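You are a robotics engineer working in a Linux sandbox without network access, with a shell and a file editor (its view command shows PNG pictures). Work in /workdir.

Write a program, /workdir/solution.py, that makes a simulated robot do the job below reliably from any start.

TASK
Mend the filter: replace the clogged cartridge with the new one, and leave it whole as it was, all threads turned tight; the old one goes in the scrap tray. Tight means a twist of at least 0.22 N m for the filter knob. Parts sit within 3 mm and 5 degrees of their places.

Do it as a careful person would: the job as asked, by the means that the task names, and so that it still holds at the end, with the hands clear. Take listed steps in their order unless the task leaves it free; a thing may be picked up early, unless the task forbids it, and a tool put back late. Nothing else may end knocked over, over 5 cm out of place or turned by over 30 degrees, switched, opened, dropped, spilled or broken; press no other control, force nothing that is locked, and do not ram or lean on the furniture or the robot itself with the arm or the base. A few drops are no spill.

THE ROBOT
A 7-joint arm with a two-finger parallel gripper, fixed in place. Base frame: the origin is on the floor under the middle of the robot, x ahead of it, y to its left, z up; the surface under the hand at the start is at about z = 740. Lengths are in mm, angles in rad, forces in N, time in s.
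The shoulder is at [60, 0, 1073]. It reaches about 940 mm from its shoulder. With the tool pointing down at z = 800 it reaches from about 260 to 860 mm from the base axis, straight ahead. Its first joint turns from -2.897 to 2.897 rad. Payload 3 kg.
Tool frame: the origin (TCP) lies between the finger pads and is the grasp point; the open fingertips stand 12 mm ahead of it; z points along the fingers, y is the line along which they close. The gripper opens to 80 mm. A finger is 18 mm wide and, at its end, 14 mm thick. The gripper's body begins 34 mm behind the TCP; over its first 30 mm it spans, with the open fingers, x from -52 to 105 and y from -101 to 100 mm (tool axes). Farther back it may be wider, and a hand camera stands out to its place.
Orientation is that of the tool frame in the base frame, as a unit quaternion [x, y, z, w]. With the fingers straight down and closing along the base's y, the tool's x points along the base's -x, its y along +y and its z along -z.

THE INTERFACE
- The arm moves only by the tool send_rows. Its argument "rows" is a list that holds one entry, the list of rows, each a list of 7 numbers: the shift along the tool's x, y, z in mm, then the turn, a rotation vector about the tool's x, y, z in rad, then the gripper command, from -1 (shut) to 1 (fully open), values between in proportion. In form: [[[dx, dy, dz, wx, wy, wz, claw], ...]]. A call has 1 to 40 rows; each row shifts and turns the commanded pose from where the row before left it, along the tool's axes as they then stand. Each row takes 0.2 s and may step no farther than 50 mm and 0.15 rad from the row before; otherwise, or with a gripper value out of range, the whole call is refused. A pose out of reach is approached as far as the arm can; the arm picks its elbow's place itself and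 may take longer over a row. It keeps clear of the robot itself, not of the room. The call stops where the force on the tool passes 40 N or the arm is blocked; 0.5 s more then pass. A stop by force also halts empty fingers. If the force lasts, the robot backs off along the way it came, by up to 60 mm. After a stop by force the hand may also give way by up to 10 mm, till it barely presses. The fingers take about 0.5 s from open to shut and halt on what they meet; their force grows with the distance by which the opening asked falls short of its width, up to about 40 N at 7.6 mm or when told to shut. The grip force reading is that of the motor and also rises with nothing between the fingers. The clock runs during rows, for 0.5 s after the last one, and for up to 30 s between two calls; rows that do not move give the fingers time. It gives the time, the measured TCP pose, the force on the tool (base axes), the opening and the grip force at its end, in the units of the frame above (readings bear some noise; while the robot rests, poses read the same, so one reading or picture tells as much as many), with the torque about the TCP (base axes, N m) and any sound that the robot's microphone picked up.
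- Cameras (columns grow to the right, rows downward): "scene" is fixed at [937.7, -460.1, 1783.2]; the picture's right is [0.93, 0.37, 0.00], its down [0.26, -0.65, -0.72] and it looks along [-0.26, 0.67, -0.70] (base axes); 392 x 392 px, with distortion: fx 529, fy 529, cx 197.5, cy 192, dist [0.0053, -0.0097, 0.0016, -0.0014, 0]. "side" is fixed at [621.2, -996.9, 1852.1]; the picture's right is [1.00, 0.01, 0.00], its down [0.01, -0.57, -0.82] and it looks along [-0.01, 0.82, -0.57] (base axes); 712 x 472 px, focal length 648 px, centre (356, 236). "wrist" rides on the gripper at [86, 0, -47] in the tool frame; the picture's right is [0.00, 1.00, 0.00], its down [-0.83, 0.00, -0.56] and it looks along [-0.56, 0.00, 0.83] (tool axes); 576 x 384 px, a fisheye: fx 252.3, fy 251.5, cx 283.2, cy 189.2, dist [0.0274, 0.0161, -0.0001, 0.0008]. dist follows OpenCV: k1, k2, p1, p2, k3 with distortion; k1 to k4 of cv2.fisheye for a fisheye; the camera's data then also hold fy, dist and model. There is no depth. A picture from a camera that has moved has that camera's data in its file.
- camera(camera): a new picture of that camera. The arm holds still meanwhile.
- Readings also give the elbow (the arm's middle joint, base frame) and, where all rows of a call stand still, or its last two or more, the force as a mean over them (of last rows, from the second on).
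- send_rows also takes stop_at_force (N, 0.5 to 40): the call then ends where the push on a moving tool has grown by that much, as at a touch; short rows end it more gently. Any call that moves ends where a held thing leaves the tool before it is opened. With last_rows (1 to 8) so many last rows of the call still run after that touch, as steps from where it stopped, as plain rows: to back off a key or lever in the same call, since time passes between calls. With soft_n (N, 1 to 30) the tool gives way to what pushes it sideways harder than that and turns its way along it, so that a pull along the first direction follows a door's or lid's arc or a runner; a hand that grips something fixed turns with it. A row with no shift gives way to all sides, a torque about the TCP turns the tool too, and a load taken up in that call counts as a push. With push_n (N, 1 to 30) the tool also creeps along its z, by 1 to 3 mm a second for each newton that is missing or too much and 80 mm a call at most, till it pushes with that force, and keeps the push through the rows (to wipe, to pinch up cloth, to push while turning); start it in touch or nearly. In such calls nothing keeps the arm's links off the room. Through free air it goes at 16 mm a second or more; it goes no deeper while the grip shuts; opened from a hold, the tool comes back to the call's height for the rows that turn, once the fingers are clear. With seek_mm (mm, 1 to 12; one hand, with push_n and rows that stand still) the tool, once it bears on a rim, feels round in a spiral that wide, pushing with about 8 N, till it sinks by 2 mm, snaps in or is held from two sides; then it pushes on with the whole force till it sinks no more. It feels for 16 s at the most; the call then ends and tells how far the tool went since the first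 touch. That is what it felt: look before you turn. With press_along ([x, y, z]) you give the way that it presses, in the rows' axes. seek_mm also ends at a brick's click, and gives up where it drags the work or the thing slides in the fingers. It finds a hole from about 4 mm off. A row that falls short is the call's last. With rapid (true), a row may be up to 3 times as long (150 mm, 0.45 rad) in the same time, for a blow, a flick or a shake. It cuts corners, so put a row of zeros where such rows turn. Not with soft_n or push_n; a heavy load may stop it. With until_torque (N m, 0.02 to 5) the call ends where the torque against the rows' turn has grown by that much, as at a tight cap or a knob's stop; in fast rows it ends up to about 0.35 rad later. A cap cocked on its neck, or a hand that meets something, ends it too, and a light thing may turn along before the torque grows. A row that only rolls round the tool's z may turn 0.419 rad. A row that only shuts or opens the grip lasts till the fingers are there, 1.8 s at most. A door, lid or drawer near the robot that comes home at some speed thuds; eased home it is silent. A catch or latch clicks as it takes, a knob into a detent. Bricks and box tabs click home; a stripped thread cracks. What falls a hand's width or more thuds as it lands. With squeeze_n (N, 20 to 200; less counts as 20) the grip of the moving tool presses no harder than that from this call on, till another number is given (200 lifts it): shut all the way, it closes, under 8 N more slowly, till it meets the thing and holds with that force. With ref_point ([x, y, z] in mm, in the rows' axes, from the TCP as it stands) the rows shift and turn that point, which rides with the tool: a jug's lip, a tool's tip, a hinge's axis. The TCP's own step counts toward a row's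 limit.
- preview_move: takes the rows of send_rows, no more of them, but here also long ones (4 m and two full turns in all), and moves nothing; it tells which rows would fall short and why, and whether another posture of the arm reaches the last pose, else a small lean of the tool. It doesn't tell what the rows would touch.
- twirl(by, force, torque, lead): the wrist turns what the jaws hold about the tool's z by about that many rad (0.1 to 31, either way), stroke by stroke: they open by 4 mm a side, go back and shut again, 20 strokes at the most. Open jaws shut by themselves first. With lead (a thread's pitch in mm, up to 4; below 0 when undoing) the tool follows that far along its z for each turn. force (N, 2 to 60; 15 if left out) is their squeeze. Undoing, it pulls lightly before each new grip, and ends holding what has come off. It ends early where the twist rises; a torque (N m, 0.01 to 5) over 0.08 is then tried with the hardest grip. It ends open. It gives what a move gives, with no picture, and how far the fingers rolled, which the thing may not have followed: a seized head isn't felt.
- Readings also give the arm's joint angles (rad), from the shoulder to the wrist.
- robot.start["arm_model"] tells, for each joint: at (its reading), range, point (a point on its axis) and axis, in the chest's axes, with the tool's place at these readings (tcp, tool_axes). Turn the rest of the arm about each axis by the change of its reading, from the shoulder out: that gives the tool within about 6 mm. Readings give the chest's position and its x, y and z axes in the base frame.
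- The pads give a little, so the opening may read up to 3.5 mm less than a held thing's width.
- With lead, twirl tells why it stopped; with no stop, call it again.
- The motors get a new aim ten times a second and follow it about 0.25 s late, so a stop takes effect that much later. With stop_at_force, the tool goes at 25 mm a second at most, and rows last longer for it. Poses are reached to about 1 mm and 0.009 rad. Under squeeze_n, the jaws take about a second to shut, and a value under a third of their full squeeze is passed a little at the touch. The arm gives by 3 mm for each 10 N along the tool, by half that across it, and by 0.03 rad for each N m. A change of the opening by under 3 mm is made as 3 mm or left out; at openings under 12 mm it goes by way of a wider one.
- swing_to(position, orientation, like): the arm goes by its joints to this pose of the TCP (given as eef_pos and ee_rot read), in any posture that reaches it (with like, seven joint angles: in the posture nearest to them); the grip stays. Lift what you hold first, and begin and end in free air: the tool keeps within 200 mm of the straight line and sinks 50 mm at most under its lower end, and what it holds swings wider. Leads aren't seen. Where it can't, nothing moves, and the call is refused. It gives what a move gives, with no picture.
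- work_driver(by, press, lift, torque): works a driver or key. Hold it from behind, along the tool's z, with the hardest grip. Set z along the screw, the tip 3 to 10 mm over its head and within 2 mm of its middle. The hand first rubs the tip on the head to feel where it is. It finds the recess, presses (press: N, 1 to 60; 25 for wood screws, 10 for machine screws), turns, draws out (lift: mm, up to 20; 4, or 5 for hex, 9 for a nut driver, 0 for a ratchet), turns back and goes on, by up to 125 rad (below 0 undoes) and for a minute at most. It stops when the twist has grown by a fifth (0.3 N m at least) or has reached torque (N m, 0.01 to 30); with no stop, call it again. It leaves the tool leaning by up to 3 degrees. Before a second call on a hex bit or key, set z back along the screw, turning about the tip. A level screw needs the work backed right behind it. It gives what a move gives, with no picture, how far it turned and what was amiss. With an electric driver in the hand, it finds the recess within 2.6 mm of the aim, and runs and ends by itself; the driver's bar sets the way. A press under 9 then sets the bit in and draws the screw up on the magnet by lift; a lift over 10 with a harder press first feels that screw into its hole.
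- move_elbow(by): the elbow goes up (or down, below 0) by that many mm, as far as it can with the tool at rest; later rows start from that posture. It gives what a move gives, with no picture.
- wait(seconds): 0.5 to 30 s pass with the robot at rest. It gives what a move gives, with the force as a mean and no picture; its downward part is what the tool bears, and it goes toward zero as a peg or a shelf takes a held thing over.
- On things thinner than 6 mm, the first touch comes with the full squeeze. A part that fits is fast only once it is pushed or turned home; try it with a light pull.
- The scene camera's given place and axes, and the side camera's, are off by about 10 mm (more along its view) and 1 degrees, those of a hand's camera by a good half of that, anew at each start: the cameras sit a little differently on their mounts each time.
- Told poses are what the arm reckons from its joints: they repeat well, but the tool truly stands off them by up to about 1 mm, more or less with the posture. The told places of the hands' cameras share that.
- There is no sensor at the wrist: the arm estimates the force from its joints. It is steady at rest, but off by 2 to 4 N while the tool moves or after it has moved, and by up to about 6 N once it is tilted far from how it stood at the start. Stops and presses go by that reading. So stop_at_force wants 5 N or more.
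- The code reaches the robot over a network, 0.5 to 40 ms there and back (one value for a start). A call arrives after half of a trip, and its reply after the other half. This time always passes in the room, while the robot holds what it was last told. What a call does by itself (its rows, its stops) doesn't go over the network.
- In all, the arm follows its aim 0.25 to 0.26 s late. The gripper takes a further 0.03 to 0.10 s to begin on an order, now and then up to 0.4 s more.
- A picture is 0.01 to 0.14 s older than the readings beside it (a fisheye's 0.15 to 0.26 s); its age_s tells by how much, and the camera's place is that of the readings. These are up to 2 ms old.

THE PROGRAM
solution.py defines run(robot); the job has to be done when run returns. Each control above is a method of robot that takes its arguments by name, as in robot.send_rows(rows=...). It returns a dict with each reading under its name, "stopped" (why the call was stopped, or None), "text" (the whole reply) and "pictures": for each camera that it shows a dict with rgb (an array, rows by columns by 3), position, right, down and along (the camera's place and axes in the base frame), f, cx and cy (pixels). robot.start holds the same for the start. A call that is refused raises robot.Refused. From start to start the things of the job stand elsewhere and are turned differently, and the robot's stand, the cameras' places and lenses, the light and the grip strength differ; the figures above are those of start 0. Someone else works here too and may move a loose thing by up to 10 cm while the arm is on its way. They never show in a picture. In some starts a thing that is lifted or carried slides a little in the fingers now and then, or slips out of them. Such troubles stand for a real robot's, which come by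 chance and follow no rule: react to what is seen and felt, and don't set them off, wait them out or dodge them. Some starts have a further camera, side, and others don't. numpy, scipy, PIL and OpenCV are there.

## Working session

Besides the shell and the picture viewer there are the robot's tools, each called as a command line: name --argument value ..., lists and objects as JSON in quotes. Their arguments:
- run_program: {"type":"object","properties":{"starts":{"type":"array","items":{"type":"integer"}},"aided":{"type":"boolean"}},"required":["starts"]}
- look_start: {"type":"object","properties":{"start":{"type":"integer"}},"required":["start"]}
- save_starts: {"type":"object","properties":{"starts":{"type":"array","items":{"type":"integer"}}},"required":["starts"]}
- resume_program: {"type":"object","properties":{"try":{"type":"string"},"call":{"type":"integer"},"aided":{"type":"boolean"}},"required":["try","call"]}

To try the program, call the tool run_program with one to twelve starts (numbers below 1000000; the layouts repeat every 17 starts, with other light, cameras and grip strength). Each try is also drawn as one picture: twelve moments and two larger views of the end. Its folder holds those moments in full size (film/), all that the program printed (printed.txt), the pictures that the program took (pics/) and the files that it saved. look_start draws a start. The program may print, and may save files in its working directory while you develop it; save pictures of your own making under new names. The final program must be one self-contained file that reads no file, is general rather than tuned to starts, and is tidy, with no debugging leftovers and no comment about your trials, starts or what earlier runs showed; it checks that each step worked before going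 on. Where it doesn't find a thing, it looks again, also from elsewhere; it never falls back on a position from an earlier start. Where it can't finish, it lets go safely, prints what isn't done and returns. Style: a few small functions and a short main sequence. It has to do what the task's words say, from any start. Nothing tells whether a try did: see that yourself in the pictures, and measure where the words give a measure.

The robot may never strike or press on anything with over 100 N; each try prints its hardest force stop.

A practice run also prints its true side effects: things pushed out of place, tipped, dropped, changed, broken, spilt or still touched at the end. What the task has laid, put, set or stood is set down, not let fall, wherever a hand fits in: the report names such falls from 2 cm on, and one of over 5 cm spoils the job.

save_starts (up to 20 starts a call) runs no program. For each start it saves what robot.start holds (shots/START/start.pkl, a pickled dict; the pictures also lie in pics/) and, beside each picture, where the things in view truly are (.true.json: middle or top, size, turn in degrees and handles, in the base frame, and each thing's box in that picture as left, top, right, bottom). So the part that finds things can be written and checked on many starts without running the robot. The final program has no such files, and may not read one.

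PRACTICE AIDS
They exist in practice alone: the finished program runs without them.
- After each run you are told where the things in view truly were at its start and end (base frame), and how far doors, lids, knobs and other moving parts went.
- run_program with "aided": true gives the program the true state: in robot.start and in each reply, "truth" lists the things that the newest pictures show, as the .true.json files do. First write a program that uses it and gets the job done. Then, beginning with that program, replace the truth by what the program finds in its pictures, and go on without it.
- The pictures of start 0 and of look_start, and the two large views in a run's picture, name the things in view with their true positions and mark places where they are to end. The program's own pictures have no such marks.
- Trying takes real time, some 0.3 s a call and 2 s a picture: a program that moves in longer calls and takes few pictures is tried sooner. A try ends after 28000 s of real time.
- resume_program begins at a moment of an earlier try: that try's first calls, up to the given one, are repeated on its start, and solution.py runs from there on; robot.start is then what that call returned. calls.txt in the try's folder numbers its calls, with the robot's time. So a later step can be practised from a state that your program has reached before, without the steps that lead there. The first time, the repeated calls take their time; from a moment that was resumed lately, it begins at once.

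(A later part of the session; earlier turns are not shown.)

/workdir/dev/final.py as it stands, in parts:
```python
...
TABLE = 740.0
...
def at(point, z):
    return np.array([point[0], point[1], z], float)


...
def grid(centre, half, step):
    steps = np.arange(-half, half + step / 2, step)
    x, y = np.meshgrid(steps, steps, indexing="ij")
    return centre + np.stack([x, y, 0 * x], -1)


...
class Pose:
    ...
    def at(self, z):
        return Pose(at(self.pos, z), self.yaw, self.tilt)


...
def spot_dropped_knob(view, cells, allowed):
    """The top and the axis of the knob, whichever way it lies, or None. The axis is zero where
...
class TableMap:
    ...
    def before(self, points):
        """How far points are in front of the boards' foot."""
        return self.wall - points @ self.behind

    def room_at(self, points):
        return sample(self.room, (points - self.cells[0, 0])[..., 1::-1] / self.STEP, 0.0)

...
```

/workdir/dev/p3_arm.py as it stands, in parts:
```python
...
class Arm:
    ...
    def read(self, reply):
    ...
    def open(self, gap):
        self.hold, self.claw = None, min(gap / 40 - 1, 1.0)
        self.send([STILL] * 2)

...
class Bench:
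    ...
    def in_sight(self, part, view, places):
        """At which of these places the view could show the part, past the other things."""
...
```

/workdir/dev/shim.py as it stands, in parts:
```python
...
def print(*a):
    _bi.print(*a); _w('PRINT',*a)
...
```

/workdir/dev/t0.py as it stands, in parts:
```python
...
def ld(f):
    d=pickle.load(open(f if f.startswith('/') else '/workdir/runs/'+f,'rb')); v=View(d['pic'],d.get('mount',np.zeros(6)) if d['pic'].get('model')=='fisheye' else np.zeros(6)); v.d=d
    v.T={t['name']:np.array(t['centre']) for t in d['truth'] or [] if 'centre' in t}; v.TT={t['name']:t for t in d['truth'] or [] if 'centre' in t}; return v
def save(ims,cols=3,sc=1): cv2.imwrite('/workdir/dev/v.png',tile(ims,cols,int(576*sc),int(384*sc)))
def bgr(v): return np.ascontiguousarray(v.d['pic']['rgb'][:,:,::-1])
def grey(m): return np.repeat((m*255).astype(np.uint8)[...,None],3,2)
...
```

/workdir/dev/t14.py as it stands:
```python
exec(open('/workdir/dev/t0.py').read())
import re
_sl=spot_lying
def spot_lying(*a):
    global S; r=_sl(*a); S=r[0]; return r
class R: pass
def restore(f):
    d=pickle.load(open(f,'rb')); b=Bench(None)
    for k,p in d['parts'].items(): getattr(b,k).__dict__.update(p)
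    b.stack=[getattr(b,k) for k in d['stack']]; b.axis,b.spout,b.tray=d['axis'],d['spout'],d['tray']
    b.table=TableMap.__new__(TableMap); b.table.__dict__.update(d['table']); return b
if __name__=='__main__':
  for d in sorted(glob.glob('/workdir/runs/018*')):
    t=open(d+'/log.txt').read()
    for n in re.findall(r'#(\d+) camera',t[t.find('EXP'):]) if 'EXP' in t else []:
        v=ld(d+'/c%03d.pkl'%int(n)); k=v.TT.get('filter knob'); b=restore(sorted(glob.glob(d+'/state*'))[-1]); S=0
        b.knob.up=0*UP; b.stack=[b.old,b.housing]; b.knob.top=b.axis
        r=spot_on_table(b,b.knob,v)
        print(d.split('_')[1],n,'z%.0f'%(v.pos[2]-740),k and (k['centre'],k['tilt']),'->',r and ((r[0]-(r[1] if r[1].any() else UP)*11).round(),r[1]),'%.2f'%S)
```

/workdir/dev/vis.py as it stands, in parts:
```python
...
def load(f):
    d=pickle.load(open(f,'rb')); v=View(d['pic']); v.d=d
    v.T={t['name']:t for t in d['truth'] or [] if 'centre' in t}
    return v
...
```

```bash
cd /workdir/dev && python sum.py 021_start12 021_start13; grep -n "out of reach\|fell short" -B6 ../runs/021_start12/log.txt | cut -c1-260 | head -80
```

```text
021_start12 real 811 s, cpu 15 twists [0.34, 0.78]
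   tak-knob:0.0,-6.0/-0.0 tak-hous:-6.9,-4.0/60.0 tak-hous:-7.3,-5.6/60.3 scr-clog:-0.3,-7.4/0.8 put-new:-0.1,-6.9/1.1 put-hous:0.6,-8.1/0.2 put-knob:-3.9,-4.6/40.0 put-knob:-0.6,-5.3/-0.1 put-knob:-0.6,-5.3/-0.1
  INJECT drop housing 1 at [517.3 327.1 889.6] bottom 48.73803514465453
  PRINT Trying to take the housing off: the housing slipped out of the fingers
   >> grasp . housing Hold(housing [-6.9 -0.  -4. ] tilt 60 turn 0)
  PRINT Trying to take the housing off: the housing did not come to rest where it should
  PRINT Trying to take the housing off: the arm fell short of a pose (out of reach)
  PRINT Trying to take the housing off: the arm fell short of a pose (out of reach)
  PRINT Trying to take the housing off: the arm fell short of a pose (out of reach)
   >> make_room . housing
  INJECT drop knob 2 at [471.6 368.1 903.3] bottom 147.3873255236606
  PRINT Trying to screw the knob on: the knob slipped out of the fingers
   >> grasp . knob Hold(knob [-3.9 -0.  -4.6] tilt 40 turn -10)
   >> right_knob . knob
   seek put-knob STOP stopped in row 4: it sank and bears again, or is held from two sides the tool went since the first touch: [-0.4, -1.4, -6.6]
021_start13 real 992 s, cpu 14 twists [0.06, 0.05, 0.48, 0.4]
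   tak-knob:4.7,14.9/-155.0 tak-knob:5.2,-3.0/-60.0 tak-hous:-0.0,-8.9/0.3 scr-clog:0.7,-7.5/0.8 put-new:0.8,-7.2/1.1 put-hous:-3.6,5.8/38.0 put-hous:0.1,-8.4/0.2 put-knob:0.9,-5.8/-0.1 put-knob:0.9,-5.8/-0.1
  INJECT drop knob 1 at [706.4 241.8 917.2] bottom 161.26474286536666
  PRINT Trying to take the knob off: the knob slipped out of the fingers
   >> grasp . knob Hold(knob [ 4.6  0.  14.9] tilt -155 turn 100)
   >> grasp . knob Hold(knob [ 5.2 -0.  -3. ] tilt -60 turn 10)
   >> right_knob . knob
  INJECT drop housing 2 at [ 724.4  288.7 1001.4] bottom 160.57547711812163
  PRINT Trying to put the housing on: the housing slipped out of the fingers
   >> grasp . housing Hold(housing [-5.1 -0.  -6.1] tilt 40 turn 0)
   seek put-knob STOP stopped in row 4: it sank and bears again, or is held from two sides the tool went since the first touch: [-1.1, 0.0, -6.6]
134->> grasp . housing Hold(housing [-6.9 -0.  -4. ] tilt 60 turn 0)
135-  #76 send 2r [0. 0. 0.] c-1.00 {'squeeze_n': 30} t313.0 [618.3, 290.6, 769.1] F [0.2, -1.0, 2.1] Tz 0.02 gap 57.4  
136->> park .
137-   = free_spot . housing -> [506.62 235.07 740.  ] 
138-   = choose . housing . -> (Pose([506.6 235.1 840. ] yaw-az 0 tilt 60)) 
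139-   = low_way . Pose([506.6 235.1 840. ] yaw-az 0 tilt 60) -> 143 143 142 141 140 139 137 136 134 126 111 114 116 118 119 119 119 119 118 117 
140:  #77 send 35r [ 156.1  -47.  -100.6] c-1.00  t320.0 [510.1, 237.0, 858.3] F [1.5, -0.4, 1.0] Tz 0.2 gap 57.4  out of reach, approached as far as the arm can: row 32 (row 32: joint 5 at its end (1 is at the shoulder); short by 3.0 mm and 0.035 rad)
141:  #78 send 4r [ 3.2 -0.2 -2.7] c-1.00  t320.7 [510.2, 237.0, 858.3] F [0.7, -1.3, 2.0] Tz 0.21 gap 57.4  out of reach, approached as far as the arm can: row 1 (row 1: joint 5 at its end (1 is at the shoulder); short by 4.0 mm and 0.035 rad)
142:  #79 send 4r [ 3.3 -0.1 -2.7] c-1.00  t321.4 [510.1, 237.0, 858.3] F [0.7, -1.3, 1.9] Tz 0.21 gap 57.4  out of reach, approached as far as the arm can: row 1 (row 1: joint 5 at its end (1 is at the shoulder); short by 4.0 mm and 0.035 rad)
143-  #80 camera wrist
144-     TRUE N[716.0, 246.0, 789.0] y-107.0 t0 H[509.0, 237.0, 814.0] y-15.0 t2 K[386.0, 307.0, 751.0] y-52.0 t0 O[527.0, 407.0, 813.0] y-45.0 t0 T[299.0, 520.0, 752.0] y-31.0 t0
145-   = check_hold . . -> None offset [-6.93 -0.   -4.  ] tilt 60.0
146->> stand . [506.62 235.07 740.  ]
147:  #81 send 4r [ 2.1 -0.1 -3.4] c-1.00  t322.4 [510.2, 237.0, 858.3] F [0.7, -1.4, 1.9] Tz 0.22 gap 57.4  out of reach, approached as far as the arm can: row 1 (row 1: joint 5 at its end (1 is at the shoulder); short by 4.0 mm and 0.035 rad)
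148:  #82 send 4r [ 2.2 -0.1 -3.4] c-1.00  t323.1 [510.2, 237.0, 858.3] F [0.8, -1.3, 1.9] Tz 0.22 gap 57.4  out of reach, approached as far as the arm can: row 1 (row 1: joint 5 at its end (1 is at the shoulder); short by 4.0 mm and 0.035 rad)
149:  #83 send 4r [ 2.2 -0.1 -3.4] c-1.00  t323.8 [510.2, 237.0, 858.3] F [0.8, -1.2, 1.9] Tz 0.22 gap 57.4  out of reach, approached as far as the arm can: row 1 (row 1: joint 5 at its end (1 is at the shoulder); short by 4.0 mm and 0.035 rad)
--
151-PRINT Trying to take the housing off: the housing did not come to rest where it should
152->> free_hand .
153->> park .
154-   = free_spot . housing -> [506.62 227.07 740.  ] 
155-   = choose . housing . -> (Pose([506.6 227.1 840. ] yaw-az -10 tilt 60)) 
156-   = low_way . Pose([506.6 227.1 840. ] yaw-az -10 tilt 60) -> 116 116 116 115 
157:  #85 send 7r [ 0.6 -7.9 -8.8] c-1.00  t327.9 [509.9, 232.9, 856.0] F [0.5, 0.3, -0.1] Tz 0.08 gap 57.4  out of reach, approached as far as the arm can: row 3 (row 3: the arm would meet the robot's body; short by 3.0 mm and 0.052 rad)
158:  #86 send 5r [ 3.2 -4.2 -4.1] c-1.00  t328.8 [508.7, 232.8, 855.4] F [0.9, -0.1, -1.7] Tz 0.15 gap 57.4  out of reach, approached as far as the arm can: row 2 (row 2: the arm would meet the robot's body; short by 3.0 mm and 0.052 rad)
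159:  #87 send 5r [ 2.  -4.6 -3.5] c-1.00  t329.7 [509.1, 231.9, 856.1] F [1.3, -1.4, -0.7] Tz 0.31 gap 57.4  out of reach, approached as far as the arm can: row 2 (row 2: the arm would meet the robot's body; short by 3.0 mm and 0.052 rad)
160:PRINT Trying to take the housing off: the arm fell short of a pose (out of reach)
161->> free_hand .
162->> park .
163-   = free_spot . housing -> [506.62 231.07 740.  ] 
164-   = choose . housing . -> (Pose([506.6 231.1 840. ] yaw-az 10 tilt 60)) 
165-   = low_way . Pose([506.6 231.1 840. ] yaw-az 10 tilt 60) -> 116 116 116 115 115 115 
166:  #88 send 9r [ 2.1  0.4 -1.7] c-1.00  t330.7 [509.1, 232.1, 855.9] F [1.1, -0.1, -0.1] Tz 0.21 gap 57.4  out of reach, approached as far as the arm can: row 2 (row 2: joint 5 at its end (1 is at the shoulder); short by 0.0 mm and 0.052 rad)
167:  #89 send 7r [ 2.   0.2 -1.9] c-1.00  t331.4 [509.1, 232.0, 855.9] F [1.1, -0.2, -0.1] Tz 0.22 gap 57.4  out of reach, approached as far as the arm can: row 1 (row 1: joint 5 at its end (1 is at the shoulder); short by 1.0 mm and 0.07 rad)
168:  #90 send 7r [ 2.   0.3 -1.8] c-1.00  t332.1 [509.1, 232.0, 855.9] F [1.2, -0.1, 0.0] Tz 0.22 gap 57.4  out of reach, approached as far as the arm can: row 1 (row 1: joint 5 at its end (1 is at the shoulder); short by 1.0 mm and 0.07 rad)
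169:PRINT Trying to take the housing off: the arm fell short of a pose (out of reach)
170->> free_hand .
171->> park .
172-   = free_spot . housing -> [494.62 231.07 740.  ] 
173-   = choose . housing . -> (Pose([494.6 231.1 840. ] yaw-az -10 tilt 60)) 
174-   = low_way . Pose([494.6 231.1 840. ] yaw-az -10 tilt 60) -> 116 116 115 
175:  #91 send 6r [  7.6   4.3 -11.6] c-1.00  t333.1 [509.1, 232.0, 855.9] F [1.3, -0.2, 0.0] Tz 0.22 gap 57.4  out of reach, approached as far as the arm can: row 2 (row 2: the arm would meet the robot's body; short by 7.0 mm and 0.035 rad)
176:  #92 send 5r [  7.6   4.3 -11.6] c-1.00  t333.8 [509.1, 232.0, 855.9] F [1.1, -0.1, -0.1] Tz 0.22 gap 57.4  out of reach, approached as far as the arm can: row 1 (row 1: the arm would meet the robot's body; short by 7.0 mm and 0.035 rad)
177:  #93 send 5r [  7.6   4.3 -11.6] c-1.00  t334.5 [509.1, 232.0, 855.9] F [1.1, -0.2, -0.1] Tz 0.23 gap 57.4  out of reach, approached as far as the arm can: row 1 (row 1: the arm would meet the robot's body; short by 7.0 mm and 0.035 rad)
178:PRINT Trying to take the housing off: the arm fell short of a pose (out of reach)
```

```bash
cd /workdir/dev && python -c "
import pickle,numpy as np
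d=pickle.load(open('../shots/1/start.pkl','rb'))
m=d['arm_model']
import json
print(m if not isinstance(m,dict) else json.dumps(m,default=lambda x:np.array(x).tolist())[:3000])
print(d.keys())
"; grep -h "out of reach" ../runs/*/log.txt | sed 's/.*(row [0-9]*: //' | cut -c1-45 | sort | uniq -c; grep -l "leant\|leaned" ../runs/*/* 2>/dev/null | head; ls ../runs/021_start13 | grep -v "^c\|^state"
```

```text
{"at": [0.8505, -0.25831, 0.70756, 2.11499, 0.1775, 1.22924, 1.48039], "range": [[-2.86234, 2.86234], [-1.72788, 1.72788], [-2.86234, 2.86234], [0.10472, 3.03687], [-2.86234, 2.86234], [-0.57596, 3.12414], [-3.64774, 2.07694]], "point": [[60.0, 0.0, 0.0], [60.0, 0.0, 0.0], [6.8, -60.7, 305.5], [6.4, 20.3, 321.5], [26.6, 409.1, 269.6], [26.6, 409.1, 269.6], [34.5, 496.8, 162.6]], "axis": [[0.0, 0.0, 1.0], [-0.7516, 0.6597, 0.0], [-0.1685, -0.192, 0.9668], [-0.9857, 0.029, -0.166], [0.084, 0.9386, -0.3345], [-0.996, 0.0893, 0.0004], [-0.0003, 0.0005, -1.0]], "slides": [false, false, false, false, false, false, false], "tcp": [34.4, 496.8, 62.6], "tool_axes": [[-1.0, -0.001, 0.0003], [-0.001, 1.0, 0.0005], [-0.0003, 0.0005, -1.0]]}
dict_keys(['stopped', 'text', 't', 'eef_pos', 'ee_rot', 'wrist_force', 'wrist_torque', 'finger_gap', 'finger_force', 'joint angles', 'elbow', 'chest position', 'chest axes', 'pictures', 'arm_model'])
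      4 PRINT Trying to screw the knob on: the arm fe
      4 PRINT Trying to take the housing off: the arm
      9 joint 1 at its end (1 is at the shoulder); sh
      9 joint 5 at its end (1 is at the shoulder); sh
      7 joint 6 at its end (1 is at the shoulder); sh
      1 joint 7 at its end (1 is at the shoulder); sh
     10 the arm is stretched; short by 1.0 mm and 0.0
      2 the arm is stretched; short by 1.0 mm and 0.1
      1 the arm is stretched; short by 10.0 mm and 0.
      2 the arm is stretched; short by 12.0 mm and 0.
      1 the arm is stretched; short by 14.0 mm and 0.
      1 the arm is stretched; short by 18.0 mm and 0.
      5 the arm is stretched; short by 2.0 mm and 0.0
      1 the arm is stretched; short by 2.0 mm and 0.1
      1 the arm is stretched; short by 23.0 mm and 0.
      1 the arm is stretched; short by 27.0 mm and 0.
      8 the arm is stretched; short by 3.0 mm and 0.0
     13 the arm is stretched; short by 4.0 mm and 0.0
      2 the arm is stretched; short by 8.0 mm and 0.0
      1 the arm is stretched; short by 9.0 mm and 0.0
      6 the arm would meet the robot's body; short by
../runs/018_start5/log.txt
../runs/020_start13/log.txt
../runs/021_start13/log.txt
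../runs/021_start2/c433.pkl
film
film.png
log.txt
pics
printed.txt
solution.py
```

```bash
cd /workdir/dev && awk '/INJECT drop housing 2/{p=1} p' ../runs/021_start13/log.txt | cut -c1-250 | head -70
```

```text
INJECT drop housing 2 at [ 724.4  288.7 1001.4] bottom 160.57547711812163
  #173 send 3r [ -0.2 -20.8  -0. ] c0.57  t551.7 [735.7, 271.1, 1001.0] F [-0.4, -2.1, 0.1] Tz 0.01 gap 62.8  
  #174 send 3r [0. 0. 0.] c-1.00  t553.2 [735.8, 271.2, 1001.0] F [-0.2, -2.1, 0.1] Tz 0.01 gap 0.0  
PRINT Trying to put the housing on: the housing slipped out of the fingers
>> free_hand .
  #175 send 2r [0. 0. 0.] c-0.45  t554.4 [735.7, 271.2, 1001.0] F [-0.2, -2.1, 0.0] Tz 0.01 gap 22.1  
  #176 send 4r [-0.  0. -7.] c-0.45  t555.7 [735.8, 271.0, 1008.7] F [0.0, -2.3, -2.2] Tz -0.04 gap 22.1  
>> put_on . housing
  #177 send 5r [-0.1  0.2  0.7] c-0.45  t557.2 [735.8, 271.2, 1007.7] F [-0.9, -1.1, -0.8] Tz -0.03 gap 22.1  
  #178 camera wrist
     TRUE N[739.0, 265.0, 813.0] y161.0 t0 H[753.0, 491.0, 770.0] y72.0 t92 K[596.0, 165.0, 751.0] y-135.0 t0 O[504.0, 343.0, 793.0] y-39.0 t0 T[500.0, 340.0, 752.0] y-38.0 t0
   = spot_on_rod . housing . -> None 
   = spot_lying . LYING_HOUSING [..] -> (0.825970107690408,[704.14 512.06 769.  ],[-0.92  0.38  0.  ]) 
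   = spot_on_table . housing . -> ([704.14 512.06 769.  ],[-0.92  0.38  0.  ]) 
   = spot_tray . [503.52 342.54 765.  ] 220 -> None 
>> look_down_on . housing
  #179 send 9r [-12.9 166.8  -0.1] c-0.45  t560.3 [670.3, 425.7, 1006.7] F [-0.2, -1.0, -1.0] Tz 0.09 gap 22.1  
  #180 send 16r [-0.3  0.1 76.7] c-0.45 {'stop_at_force': 7} t564.0 [669.9, 425.6, 930.7] F [-0.5, -2.5, -1.6] Tz -0.12 gap 22.1  
  #181 send 4r [-0.7 -0.4  0.7] c-0.45  t565.3 [670.7, 426.2, 929.3] F [0.1, -1.3, -0.3] Tz -0.1 gap 22.1  
  #182 camera wrist
     TRUE N[739.0, 265.0, 813.0] y161.0 t0 H[753.0, 491.0, 770.0] y72.0 t92 K[596.0, 165.0, 751.0] y-135.0 t0 O[504.0, 343.0, 793.0] y-39.0 t0 T[500.0, 340.0, 752.0] y-38.0 t0
   = spot_lying . LYING_HOUSING [..] -> (0.8427359724633132,[704.37 513.08 769.  ],[-0.92  0.39  0.  ]) 
   = spot_on_table . housing . -> ([704.37 513.08 769.  ],[-0.92  0.39  0.  ]) 
   = choose . housing . -> (Pose([711.7 509.9 769. ] yaw-az 143 tilt -50),Hold(housing [-5.1 -0.  -6.1] tilt 40 turn 0)) 
  #183 send 2r [0. 0. 0.] c1.00  t567.7 [670.8, 425.9, 930.1] F [-0.9, -0.3, 1.2] Tz -0.12 gap 79.8  
  #184 send 6r [  0.2  -0.1 -77.9] c1.00  t569.4 [670.5, 425.9, 1007.8] F [-0.5, -1.1, -0.1] Tz -0.01 gap 79.8  
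  #185 send 30r [-56.2 -44.   16.4] c1.00  t575.9 [711.5, 509.9, 1008.1] F [-5.1, -0.5, -0.3] Tz -0.23 gap 79.8  
  #186 send 36r [-137.     0.2  115.4] c1.00 {'stop_at_force': 7} t583.6 [711.6, 510.0, 828.9] F [-2.7, -1.3, -2.2] Tz -0.07 gap 79.8  
  #187 send 4r [0.2 0.1 0. ] c1.00  t584.9 [712.1, 509.4, 829.0] F [-3.6, -0.8, -1.2] Tz -0.16 gap 79.8  
  #188 send 4r [-19.4  -0.6  15.8] c1.00  t586.2 [711.6, 510.0, 804.4] F [-3.8, 1.1, -0.8] Tz -0.26 gap 79.8  
  #189 send 12r [-27.    0.1  22.9] c1.00 {'stop_at_force': 7} t589.1 [712.3, 511.4, 771.1] F [-3.7, -0.9, -1.7] Tz -0.17 gap 79.8  the forearm leant on something, up to 11 N
>> grasp . housing Hold(housing [-5.1 -0.  -6.1] tilt 40 turn 0)
  #190 send 2r [0. 0. 0.] c-1.00 {'squeeze_n': 30} t590.4 [712.0, 511.5, 771.3] F [-4.0, 4.0, 2.9] Tz -0.4 gap 58.0  the forearm leant on something, up to 14 N
>> park .
   = free_spot . housing -> [511.39 532.87 740.  ] 
   = choose . housing . -> (Pose([511.4 532.9 840. ] yaw-az 0 tilt 40)) 
   = low_way . Pose([511.4 532.9 840. ] yaw-az 0 tilt 40) -> 155 155 159 159 159 157 150 102 99 97 97 101 104 107 109 112 114 116 117 118 119 119 119 119 119 118 118 116 
  #191 send 40r [ -0.4  36.9 -79.8] c-1.00  t599.0 [615.0, 521.1, 844.9] F [-0.2, -2.6, -1.2] Tz 0.07 gap 57.1  
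  #192 send 31r [ -2.6  98.6 -17.4] c-1.00  t605.7 [511.7, 532.6, 854.5] F [-2.0, -0.8, -1.6] Tz -0.25 gap 57.1  
  #193 camera wrist
     TRUE N[739.0, 265.0, 813.0] y161.0 t0 H[509.0, 549.0, 802.0] y-112.0 t21 K[596.0, 165.0, 751.0] y-135.0 t0 O[501.0, 331.0, 793.0] y-41.0 t0 T[500.0, 340.0, 752.0] y-38.0 t0
   = check_hold . . -> None offset [-3.62 -0.    5.78] tilt 38.0
>> stand . [511.39 532.87 740.  ]
  #194 send 4r [ 1.2  0.4 -8.6] c-1.00  t607.3 [506.8, 527.7, 860.5] F [-1.5, -0.6, -1.1] Tz -0.18 gap 57.1  
  #195 send 9r [15.  -0.1 20.2] c-1.00 {'stop_at_force': 7} t608.9 [507.3, 528.5, 853.5] F [-1.4, -0.6, -0.3] Tz -0.06 gap 57.0 STOP stopped in row 5: touch 
  #196 send 7r [11.5 -0.3 14.1] c-1.00 {'stop_at_force': 7} t610.0 [506.9, 528.2, 853.5] F [-2.1, -0.6, -2.1] Tz -0.15 gap 57.0 STOP stopped in row 3: touch 
  #197 send 2r [0. 0. 0.] c1.00  t611.1 [506.8, 528.2, 853.5] F [-1.7, -0.8, -2.1] Tz -0.08 gap 80.0  
  #198 send 5r [-27.6  -0.2 -35.5] c1.00  t612.6 [506.5, 527.9, 898.2] F [-0.6, -2.2, -1.2] Tz -0.08 gap 80.0  
>> look_down_on . housing
  #199 send 7r [-67.7   0.2 -86.4] c1.00  t614.5 [506.9, 527.8, 1007.7] F [-0.3, -1.9, 0.9] Tz 0.01 gap 80.0  
  #200 send 10r [-39.2   0.5  15.3] c1.00  t617.0 [534.2, 560.9, 1008.4] F [-0.1, -1.7, 0.5] Tz -0.02 gap 80.0  
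  #201 send 16r [ 0.   0.  78.4] c1.00 {'stop_at_force': 7} t620.7 [534.2, 560.5, 929.7] F [-0.9, -2.2, 0.7] Tz -0.02 gap 80.0  
  #202 send 4r [-0.2  0.3 -0.3] c1.00  t622.0 [534.8, 560.6, 930.2] F [-1.0, -2.3, 0.8] Tz -0.02 gap 80.0  
  #203 camera wrist
     TRUE N[739.0, 265.0, 813.0] y161.0 t0 H[493.0, 558.0, 794.0] y-112.0 t0 K[596.0, 165.0, 751.0] y-135.0 t0 O[501.0, 331.0, 793.0] y-41.0 t0 T[500.0, 340.0, 752.0] y-38.0 t0
   = spot_on_table . housing . -> ([493.48 557.95 848.  ],[0. 0. 1.]) 
  #204 send 6r [  0.1   0.  -77.8] c1.00  t623.8 [534.3, 561.1, 1007.7] F [-0.1, 0.0, -1.0] Tz -0.11 gap 80.0  
  #205 send 5r [-2.5 31.5 -0.3] c1.00  t625.3 [511.1, 583.3, 1007.9] F [0.5, -3.2, -1.4] Tz -0.03 gap 80.0  
  #206 send 16r [ 0.2 -0.5 77.9] c1.00 {'stop_at_force': 7} t629.0 [511.4, 583.0, 929.6] F [0.2, -2.5, -3.0] Tz -0.03 gap 80.0  
  #207 send 4r [-0.2 -0.1 -0.4] c1.00  t630.4 [511.4, 582.9, 929.8] F [0.2, -2.5, -3.1] Tz -0.04 gap 80.0  
  #208 camera wrist
     TRUE N[739.0, 265.0, 813.0] y161.0 t0 H[493.0, 558.0, 794.0] y-112.0 t0 K[596.0, 165.0, 751.0] y-135.0 t0 O[501.0, 331.0, 793.0] y-41.0 t0 T[500.0, 340.0, 752.0] y-38.0 t0
   = spot_on_table . housing . -> ([493.75 557.59 848.  ],[0. 0. 1.]) 
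  #209 send 2r [0. 0. 0.] c1.00  t631.4 [511.4, 582.9, 929.8] F [0.4, -2.6, -2.9] Tz -0.04 gap 80.0  
   = choose . housing . -> (Pose([493.7 557.6 840. ] yaw-az 0 tilt 0),Hold(housing [-0.  0. -8.] tilt 0 turn 0)) 
  #210 send 6r [  0.1   0.  -78.2] c1.00  t633.4 [511.6, 583.8, 1008.3] F [-0.4, -1.0, -0.5] Tz -0.08 gap 80.0  
  #211 send 5r [31.7 -2.   0.4] c1.00  t634.9 [493.7, 556.9, 1007.9] F [0.5, -1.3, -1.4] Tz -0.06 gap 80.0  
  #212 send 22r [ -0.7   0.3 109.9] c1.00 {'stop_at_force': 7} t639.8 [493.5, 557.0, 898.0] F [0.7, -1.0, -0.7] Tz 0.1 gap 80.0  
  #213 send 4r [-0.6  0.2 -0. ] c1.00  t641.1 [493.9, 558.4, 898.1] F [-0.4, -1.2, -1.7] Tz 0.0 gap 80.0  
  #214 camera wrist
```

```bash
cd /workdir/dev && grep -n "camera" -A1 ../runs/021_start2/log.txt | grep "K\[777" -B1 | grep camera | head -12 | tr '\n' ' '; cat > t22.py <<'E'
exec(open('/workdir/dev/t14.py').read().split("if __name__")[0])
d='/workdir/runs/021_start2'
t=open(d+'/log.txt').read()
ns=[int(n) for n in re.findall(r'#(\d+) camera wrist\n +TRUE[^\n]*K\[777',t)][:6]
b=restore(sorted(glob.glob(d+'/state*'))[-1]); ims=[]
print(b.table.before(np.array([777,-453,754.])), b.table.room_at(np.array([[777,-453,754.]])), b.axis, b.spout)
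for n in ns:
    v=ld(d+'/c%03d.pkl'%n); ims.append(bgr(v))
    cells=grid(at(v.pos,TABLE+18),330,2.0); seen=b.in_sight(b.knob,v,cells)
    print(n,v.pos,spot_dropped_knob(v,cells,seen),spot_dropped_knob(v,cells,seen&(b.table.room_at(cells)>0)))
ims[-1]=cv2.resize(grey(np.clip(b.table.room/50,0,1)),(576,384))
save(ims,3,0.9)
E
python t22.py; grep -h "right_knob" -A12 ../runs/021*/log.txt | grep -E "right_knob|choose|stop_at_force|TRUE" | cut -c1-170 | head -50
```

```text
342:  #192 camera wrist 346:  #194 camera wrist 351:  #196 camera wrist 356:  #198 camera wrist 361:  #200 camera wrist 366:  #202 camera wrist 371:  #204 camera wrist 376:  #206 camera wrist 381:  #208 camera wrist 386:  #210 camera wrist 391:  #212 camera wrist 396:  #214 camera wrist 24.37076797933821 [24.5] [ 522.5 -397.   872. ] [ 0.6 -0.8  0. ]
192 [ 533.7 -374.3 1008.4] (array([ 774.1, -448.8,  762. ]), array([0., 0., 0.])) (array([ 774.1, -448.8,  762. ]), array([0., 0., 0.]))
194 [ 533.6 -374.2 1066.8] (array([ 773.6, -450. ,  762. ]), array([0., 0., 0.])) (array([ 773.6, -450. ,  762. ]), array([0., 0., 0.]))
196 [ 400.2 -269.4 1105.8] None None
198 [ 585.3 -249.  1106.8] (array([ 774. , -446.9,  762. ]), array([0., 0., 0.])) (array([ 774. , -446.9,  762. ]), array([0., 0., 0.]))
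200 [ 427.7 -476.9 1107.2] (array([ 115.7, -641.6,  762. ]), array([0., 0., 0.])) None
202 [ 497.5 -222.6 1106.7] (array([ 773.7, -447.2,  762. ]), array([0., 0., 0.])) (array([ 773.7, -447.2,  762. ]), array([0., 0., 0.]))
>> right_knob . knob
   = choose . knob . -> (Pose([376.7 289.6 756. ] yaw-az 0 tilt 0),Hold(knob [-0.  0. -6.] tilt 0 turn 0)) 
  #217 send 39r [  0.3  -0.6 191. ] c-1.00 {'stop_at_force': 7} t607.3 [376.4, 289.4, 817.0] F [0.8, -1.1, 0.5] Tz 0.1 gap 0.0  
  #219 send 21r [-0.4  0.1 40.1] c-1.00 {'stop_at_force': 7} t613.3 [376.9, 289.2, 776.9] F [1.1, 0.0, 2.1] Tz 0.12 gap 0.0  
   = choose . knob . -> (Pose([376.7 289.6 756. ] yaw-az 0 tilt 0),Hold(knob [-0.  0. -6.] tilt 0 turn 0)) 
  #222 send 40r [ -0.1   0.8 196.7] c0.48 {'stop_at_force': 7} t626.1 [376.9, 289.6, 812.0] F [-0.5, -1.0, 1.4] Tz 0.13 gap 58.7  
>> right_knob . knob
   = choose . knob . -> (Pose([595.4 164.4 756. ] yaw-az 0 tilt 0),Hold(knob [-0. -0. -6.] tilt 0 turn 0)) 
  #98 send 39r [  0.4   0.2 191.1] c-1.00 {'stop_at_force': 7} t384.3 [596.2, 164.5, 817.7] F [0.5, -3.2, -1.1] Tz 0.04 gap 0.0  
  #100 send 20r [-0.3  0.4 39.6] c-1.00 {'stop_at_force': 7} t390.2 [595.3, 163.9, 777.2] F [-1.9, -0.7, -0.8] Tz -0.08 gap 0.0  
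     TRUE N[745.0, 26.0, 789.0] y167.0 t0 H[739.0, 265.0, 818.0] y-44.0 t0 K[596.0, 165.0, 751.0] y-135.0 t0 O[738.0, 265.0, 813.0] y-44.0 t0 T[500.0, 340.0, 752.0] y-38.
>> right_knob . knob
   = choose . knob . -> (Pose([676.1  88.4 756. ] yaw-az 0 tilt 0),Hold(knob [-0.  0. -6.] tilt 0 turn 0)) 
  #57 send 39r [  0.2  -0.2 191.1] c-1.00 {'stop_at_force': 7} t283.0 [676.7, 88.0, 817.1] F [0.2, -1.6, 0.2] Tz -0.18 gap 0.0  
  #59 send 20r [ 0.5 -0.7 39.8] c-1.00 {'stop_at_force': 7} t288.9 [675.7, 89.1, 776.6] F [-1.2, -1.1, 0.0] Tz -0.12 gap 0.0  
     TRUE N[816.0, 221.0, 789.0] y-83.0 t0 H[704.0, 300.0, 818.0] y-45.0 t0 K[677.0, 87.0, 751.0] y-56.0 t0 O[704.0, 300.0, 813.0] y-45.0 t0 T[509.0, 391.0, 752.0] y-55.0
>> right_knob . knob
   = choose . knob . -> (Pose([688.5 112.8 756. ] yaw-az 0 tilt 0),Hold(knob [-0.  0. -6.] tilt 0 turn 0)) 
  #227 send 38r [  0.1   1.1 189.9] c-1.00 {'stop_at_force': 7} t660.5 [689.6, 112.4, 818.0] F [0.3, 0.0, 2.6] Tz 0.04 gap 0.0  
  #229 send 20r [-0.7  0.1 39.6] c-1.00 {'stop_at_force': 7} t666.4 [688.2, 112.5, 776.7] F [-0.7, -0.8, 1.2] Tz -0.04 gap 0.0  
   = choose . knob . -> (Pose([688.5 112.8 756. ] yaw-az 0 tilt 0),Hold(knob [-0.  0. -6.] tilt 0 turn 0)) 
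  #232 send 40r [ -0.1   1.  195.6] c0.48 {'stop_at_force': 7} t679.3 [688.4, 112.8, 812.4] F [-1.0, -1.8, 0.4] Tz -0.04 gap 58.5  
>> right_knob . knob
   = choose . knob . -> (Pose([ 578.8 -363.5  756. ] yaw-az -30 tilt 15),Hold(knob [-1.6  0.  -5.8] tilt 15 turn 0)) 
  #56 send 38r [ 48.4  -0.4 182.8] c-1.00 {'stop_at_force': 7} t279.4 [577.2, -361.2, 819.2] F [1.7, 1.0, 1.7] Tz -0.05 gap 0.0  
  #58 send 21r [10.4 -0.2 38.8] c-1.00 {'stop_at_force': 7} t285.4 [577.7, -361.3, 781.9] F [0.1, -0.7, 3.7] Tz -0.06 gap 0.0  
     TRUE N[648.0, -582.0, 789.0] y177.0 t0 H[610.0, -435.0, 818.0] y-90.0 t0 K[579.0, -367.0, 754.0] y-61.0 t41 O[610.0, -435.0, 813.0] y-90.0 t0 T[508.0, -151.0, 752.0]
>> right_knob . knob
   = choose . knob . -> (Pose([685.2 130.7 756. ] yaw-az 20 tilt 0),Hold(knob [-0. -0. -6.] tilt 0 turn 0)) 
  #94 send 39r [  0.   -0.2 191.2] c-1.00 {'stop_at_force': 7} t376.3 [685.4, 131.2, 816.7] F [0.3, 0.3, 2.1] Tz 0.17 gap 0.0  
  #96 send 20r [-0.1  0.5 39.7] c-1.00 {'stop_at_force': 7} t382.2 [685.0, 130.1, 776.9] F [-0.6, 1.5, 0.6] Tz 0.09 gap 0.0  
     TRUE N[861.0, 263.0, 789.0] y-105.0 t0 H[703.0, 301.0, 818.0] y-45.0 t0 K[686.0, 130.0, 751.0] y-34.0 t0 O[703.0, 301.0, 813.0] y-45.0 t0 T[478.0, 460.0, 752.0] y-65
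>> right_knob . knob
   = choose . knob . -> (Pose([664.4 115.8 756. ] yaw-az 0 tilt 0),Hold(knob [-0.  0. -6.] tilt 0 turn 0)) 
  #199 send 39r [  0.    0.9 190.8] c-1.00 {'stop_at_force': 7} t616.6 [664.5, 116.2, 816.9] F [-1.3, -2.3, 0.0] Tz 0.14 gap 0.0  
  #201 send 21r [ 0.1  1.  40. ] c-1.00 {'stop_at_force': 7} t622.6 [664.4, 115.2, 777.2] F [-0.9, 0.6, 1.2] Tz 0.05 gap 0.0  
   = choose . knob . -> (Pose([664.4 115.8 756. ] yaw-az 0 tilt 0),Hold(knob [-0.  0. -6.] tilt 0 turn 0)) 
  #204 send 40r [ -0.8   1.3 195.5] c0.48 {'stop_at_force': 7} t635.4 [665.0, 114.8, 811.4] F [0.4, -0.7, 1.6] Tz -0.06 gap 58.9  
```

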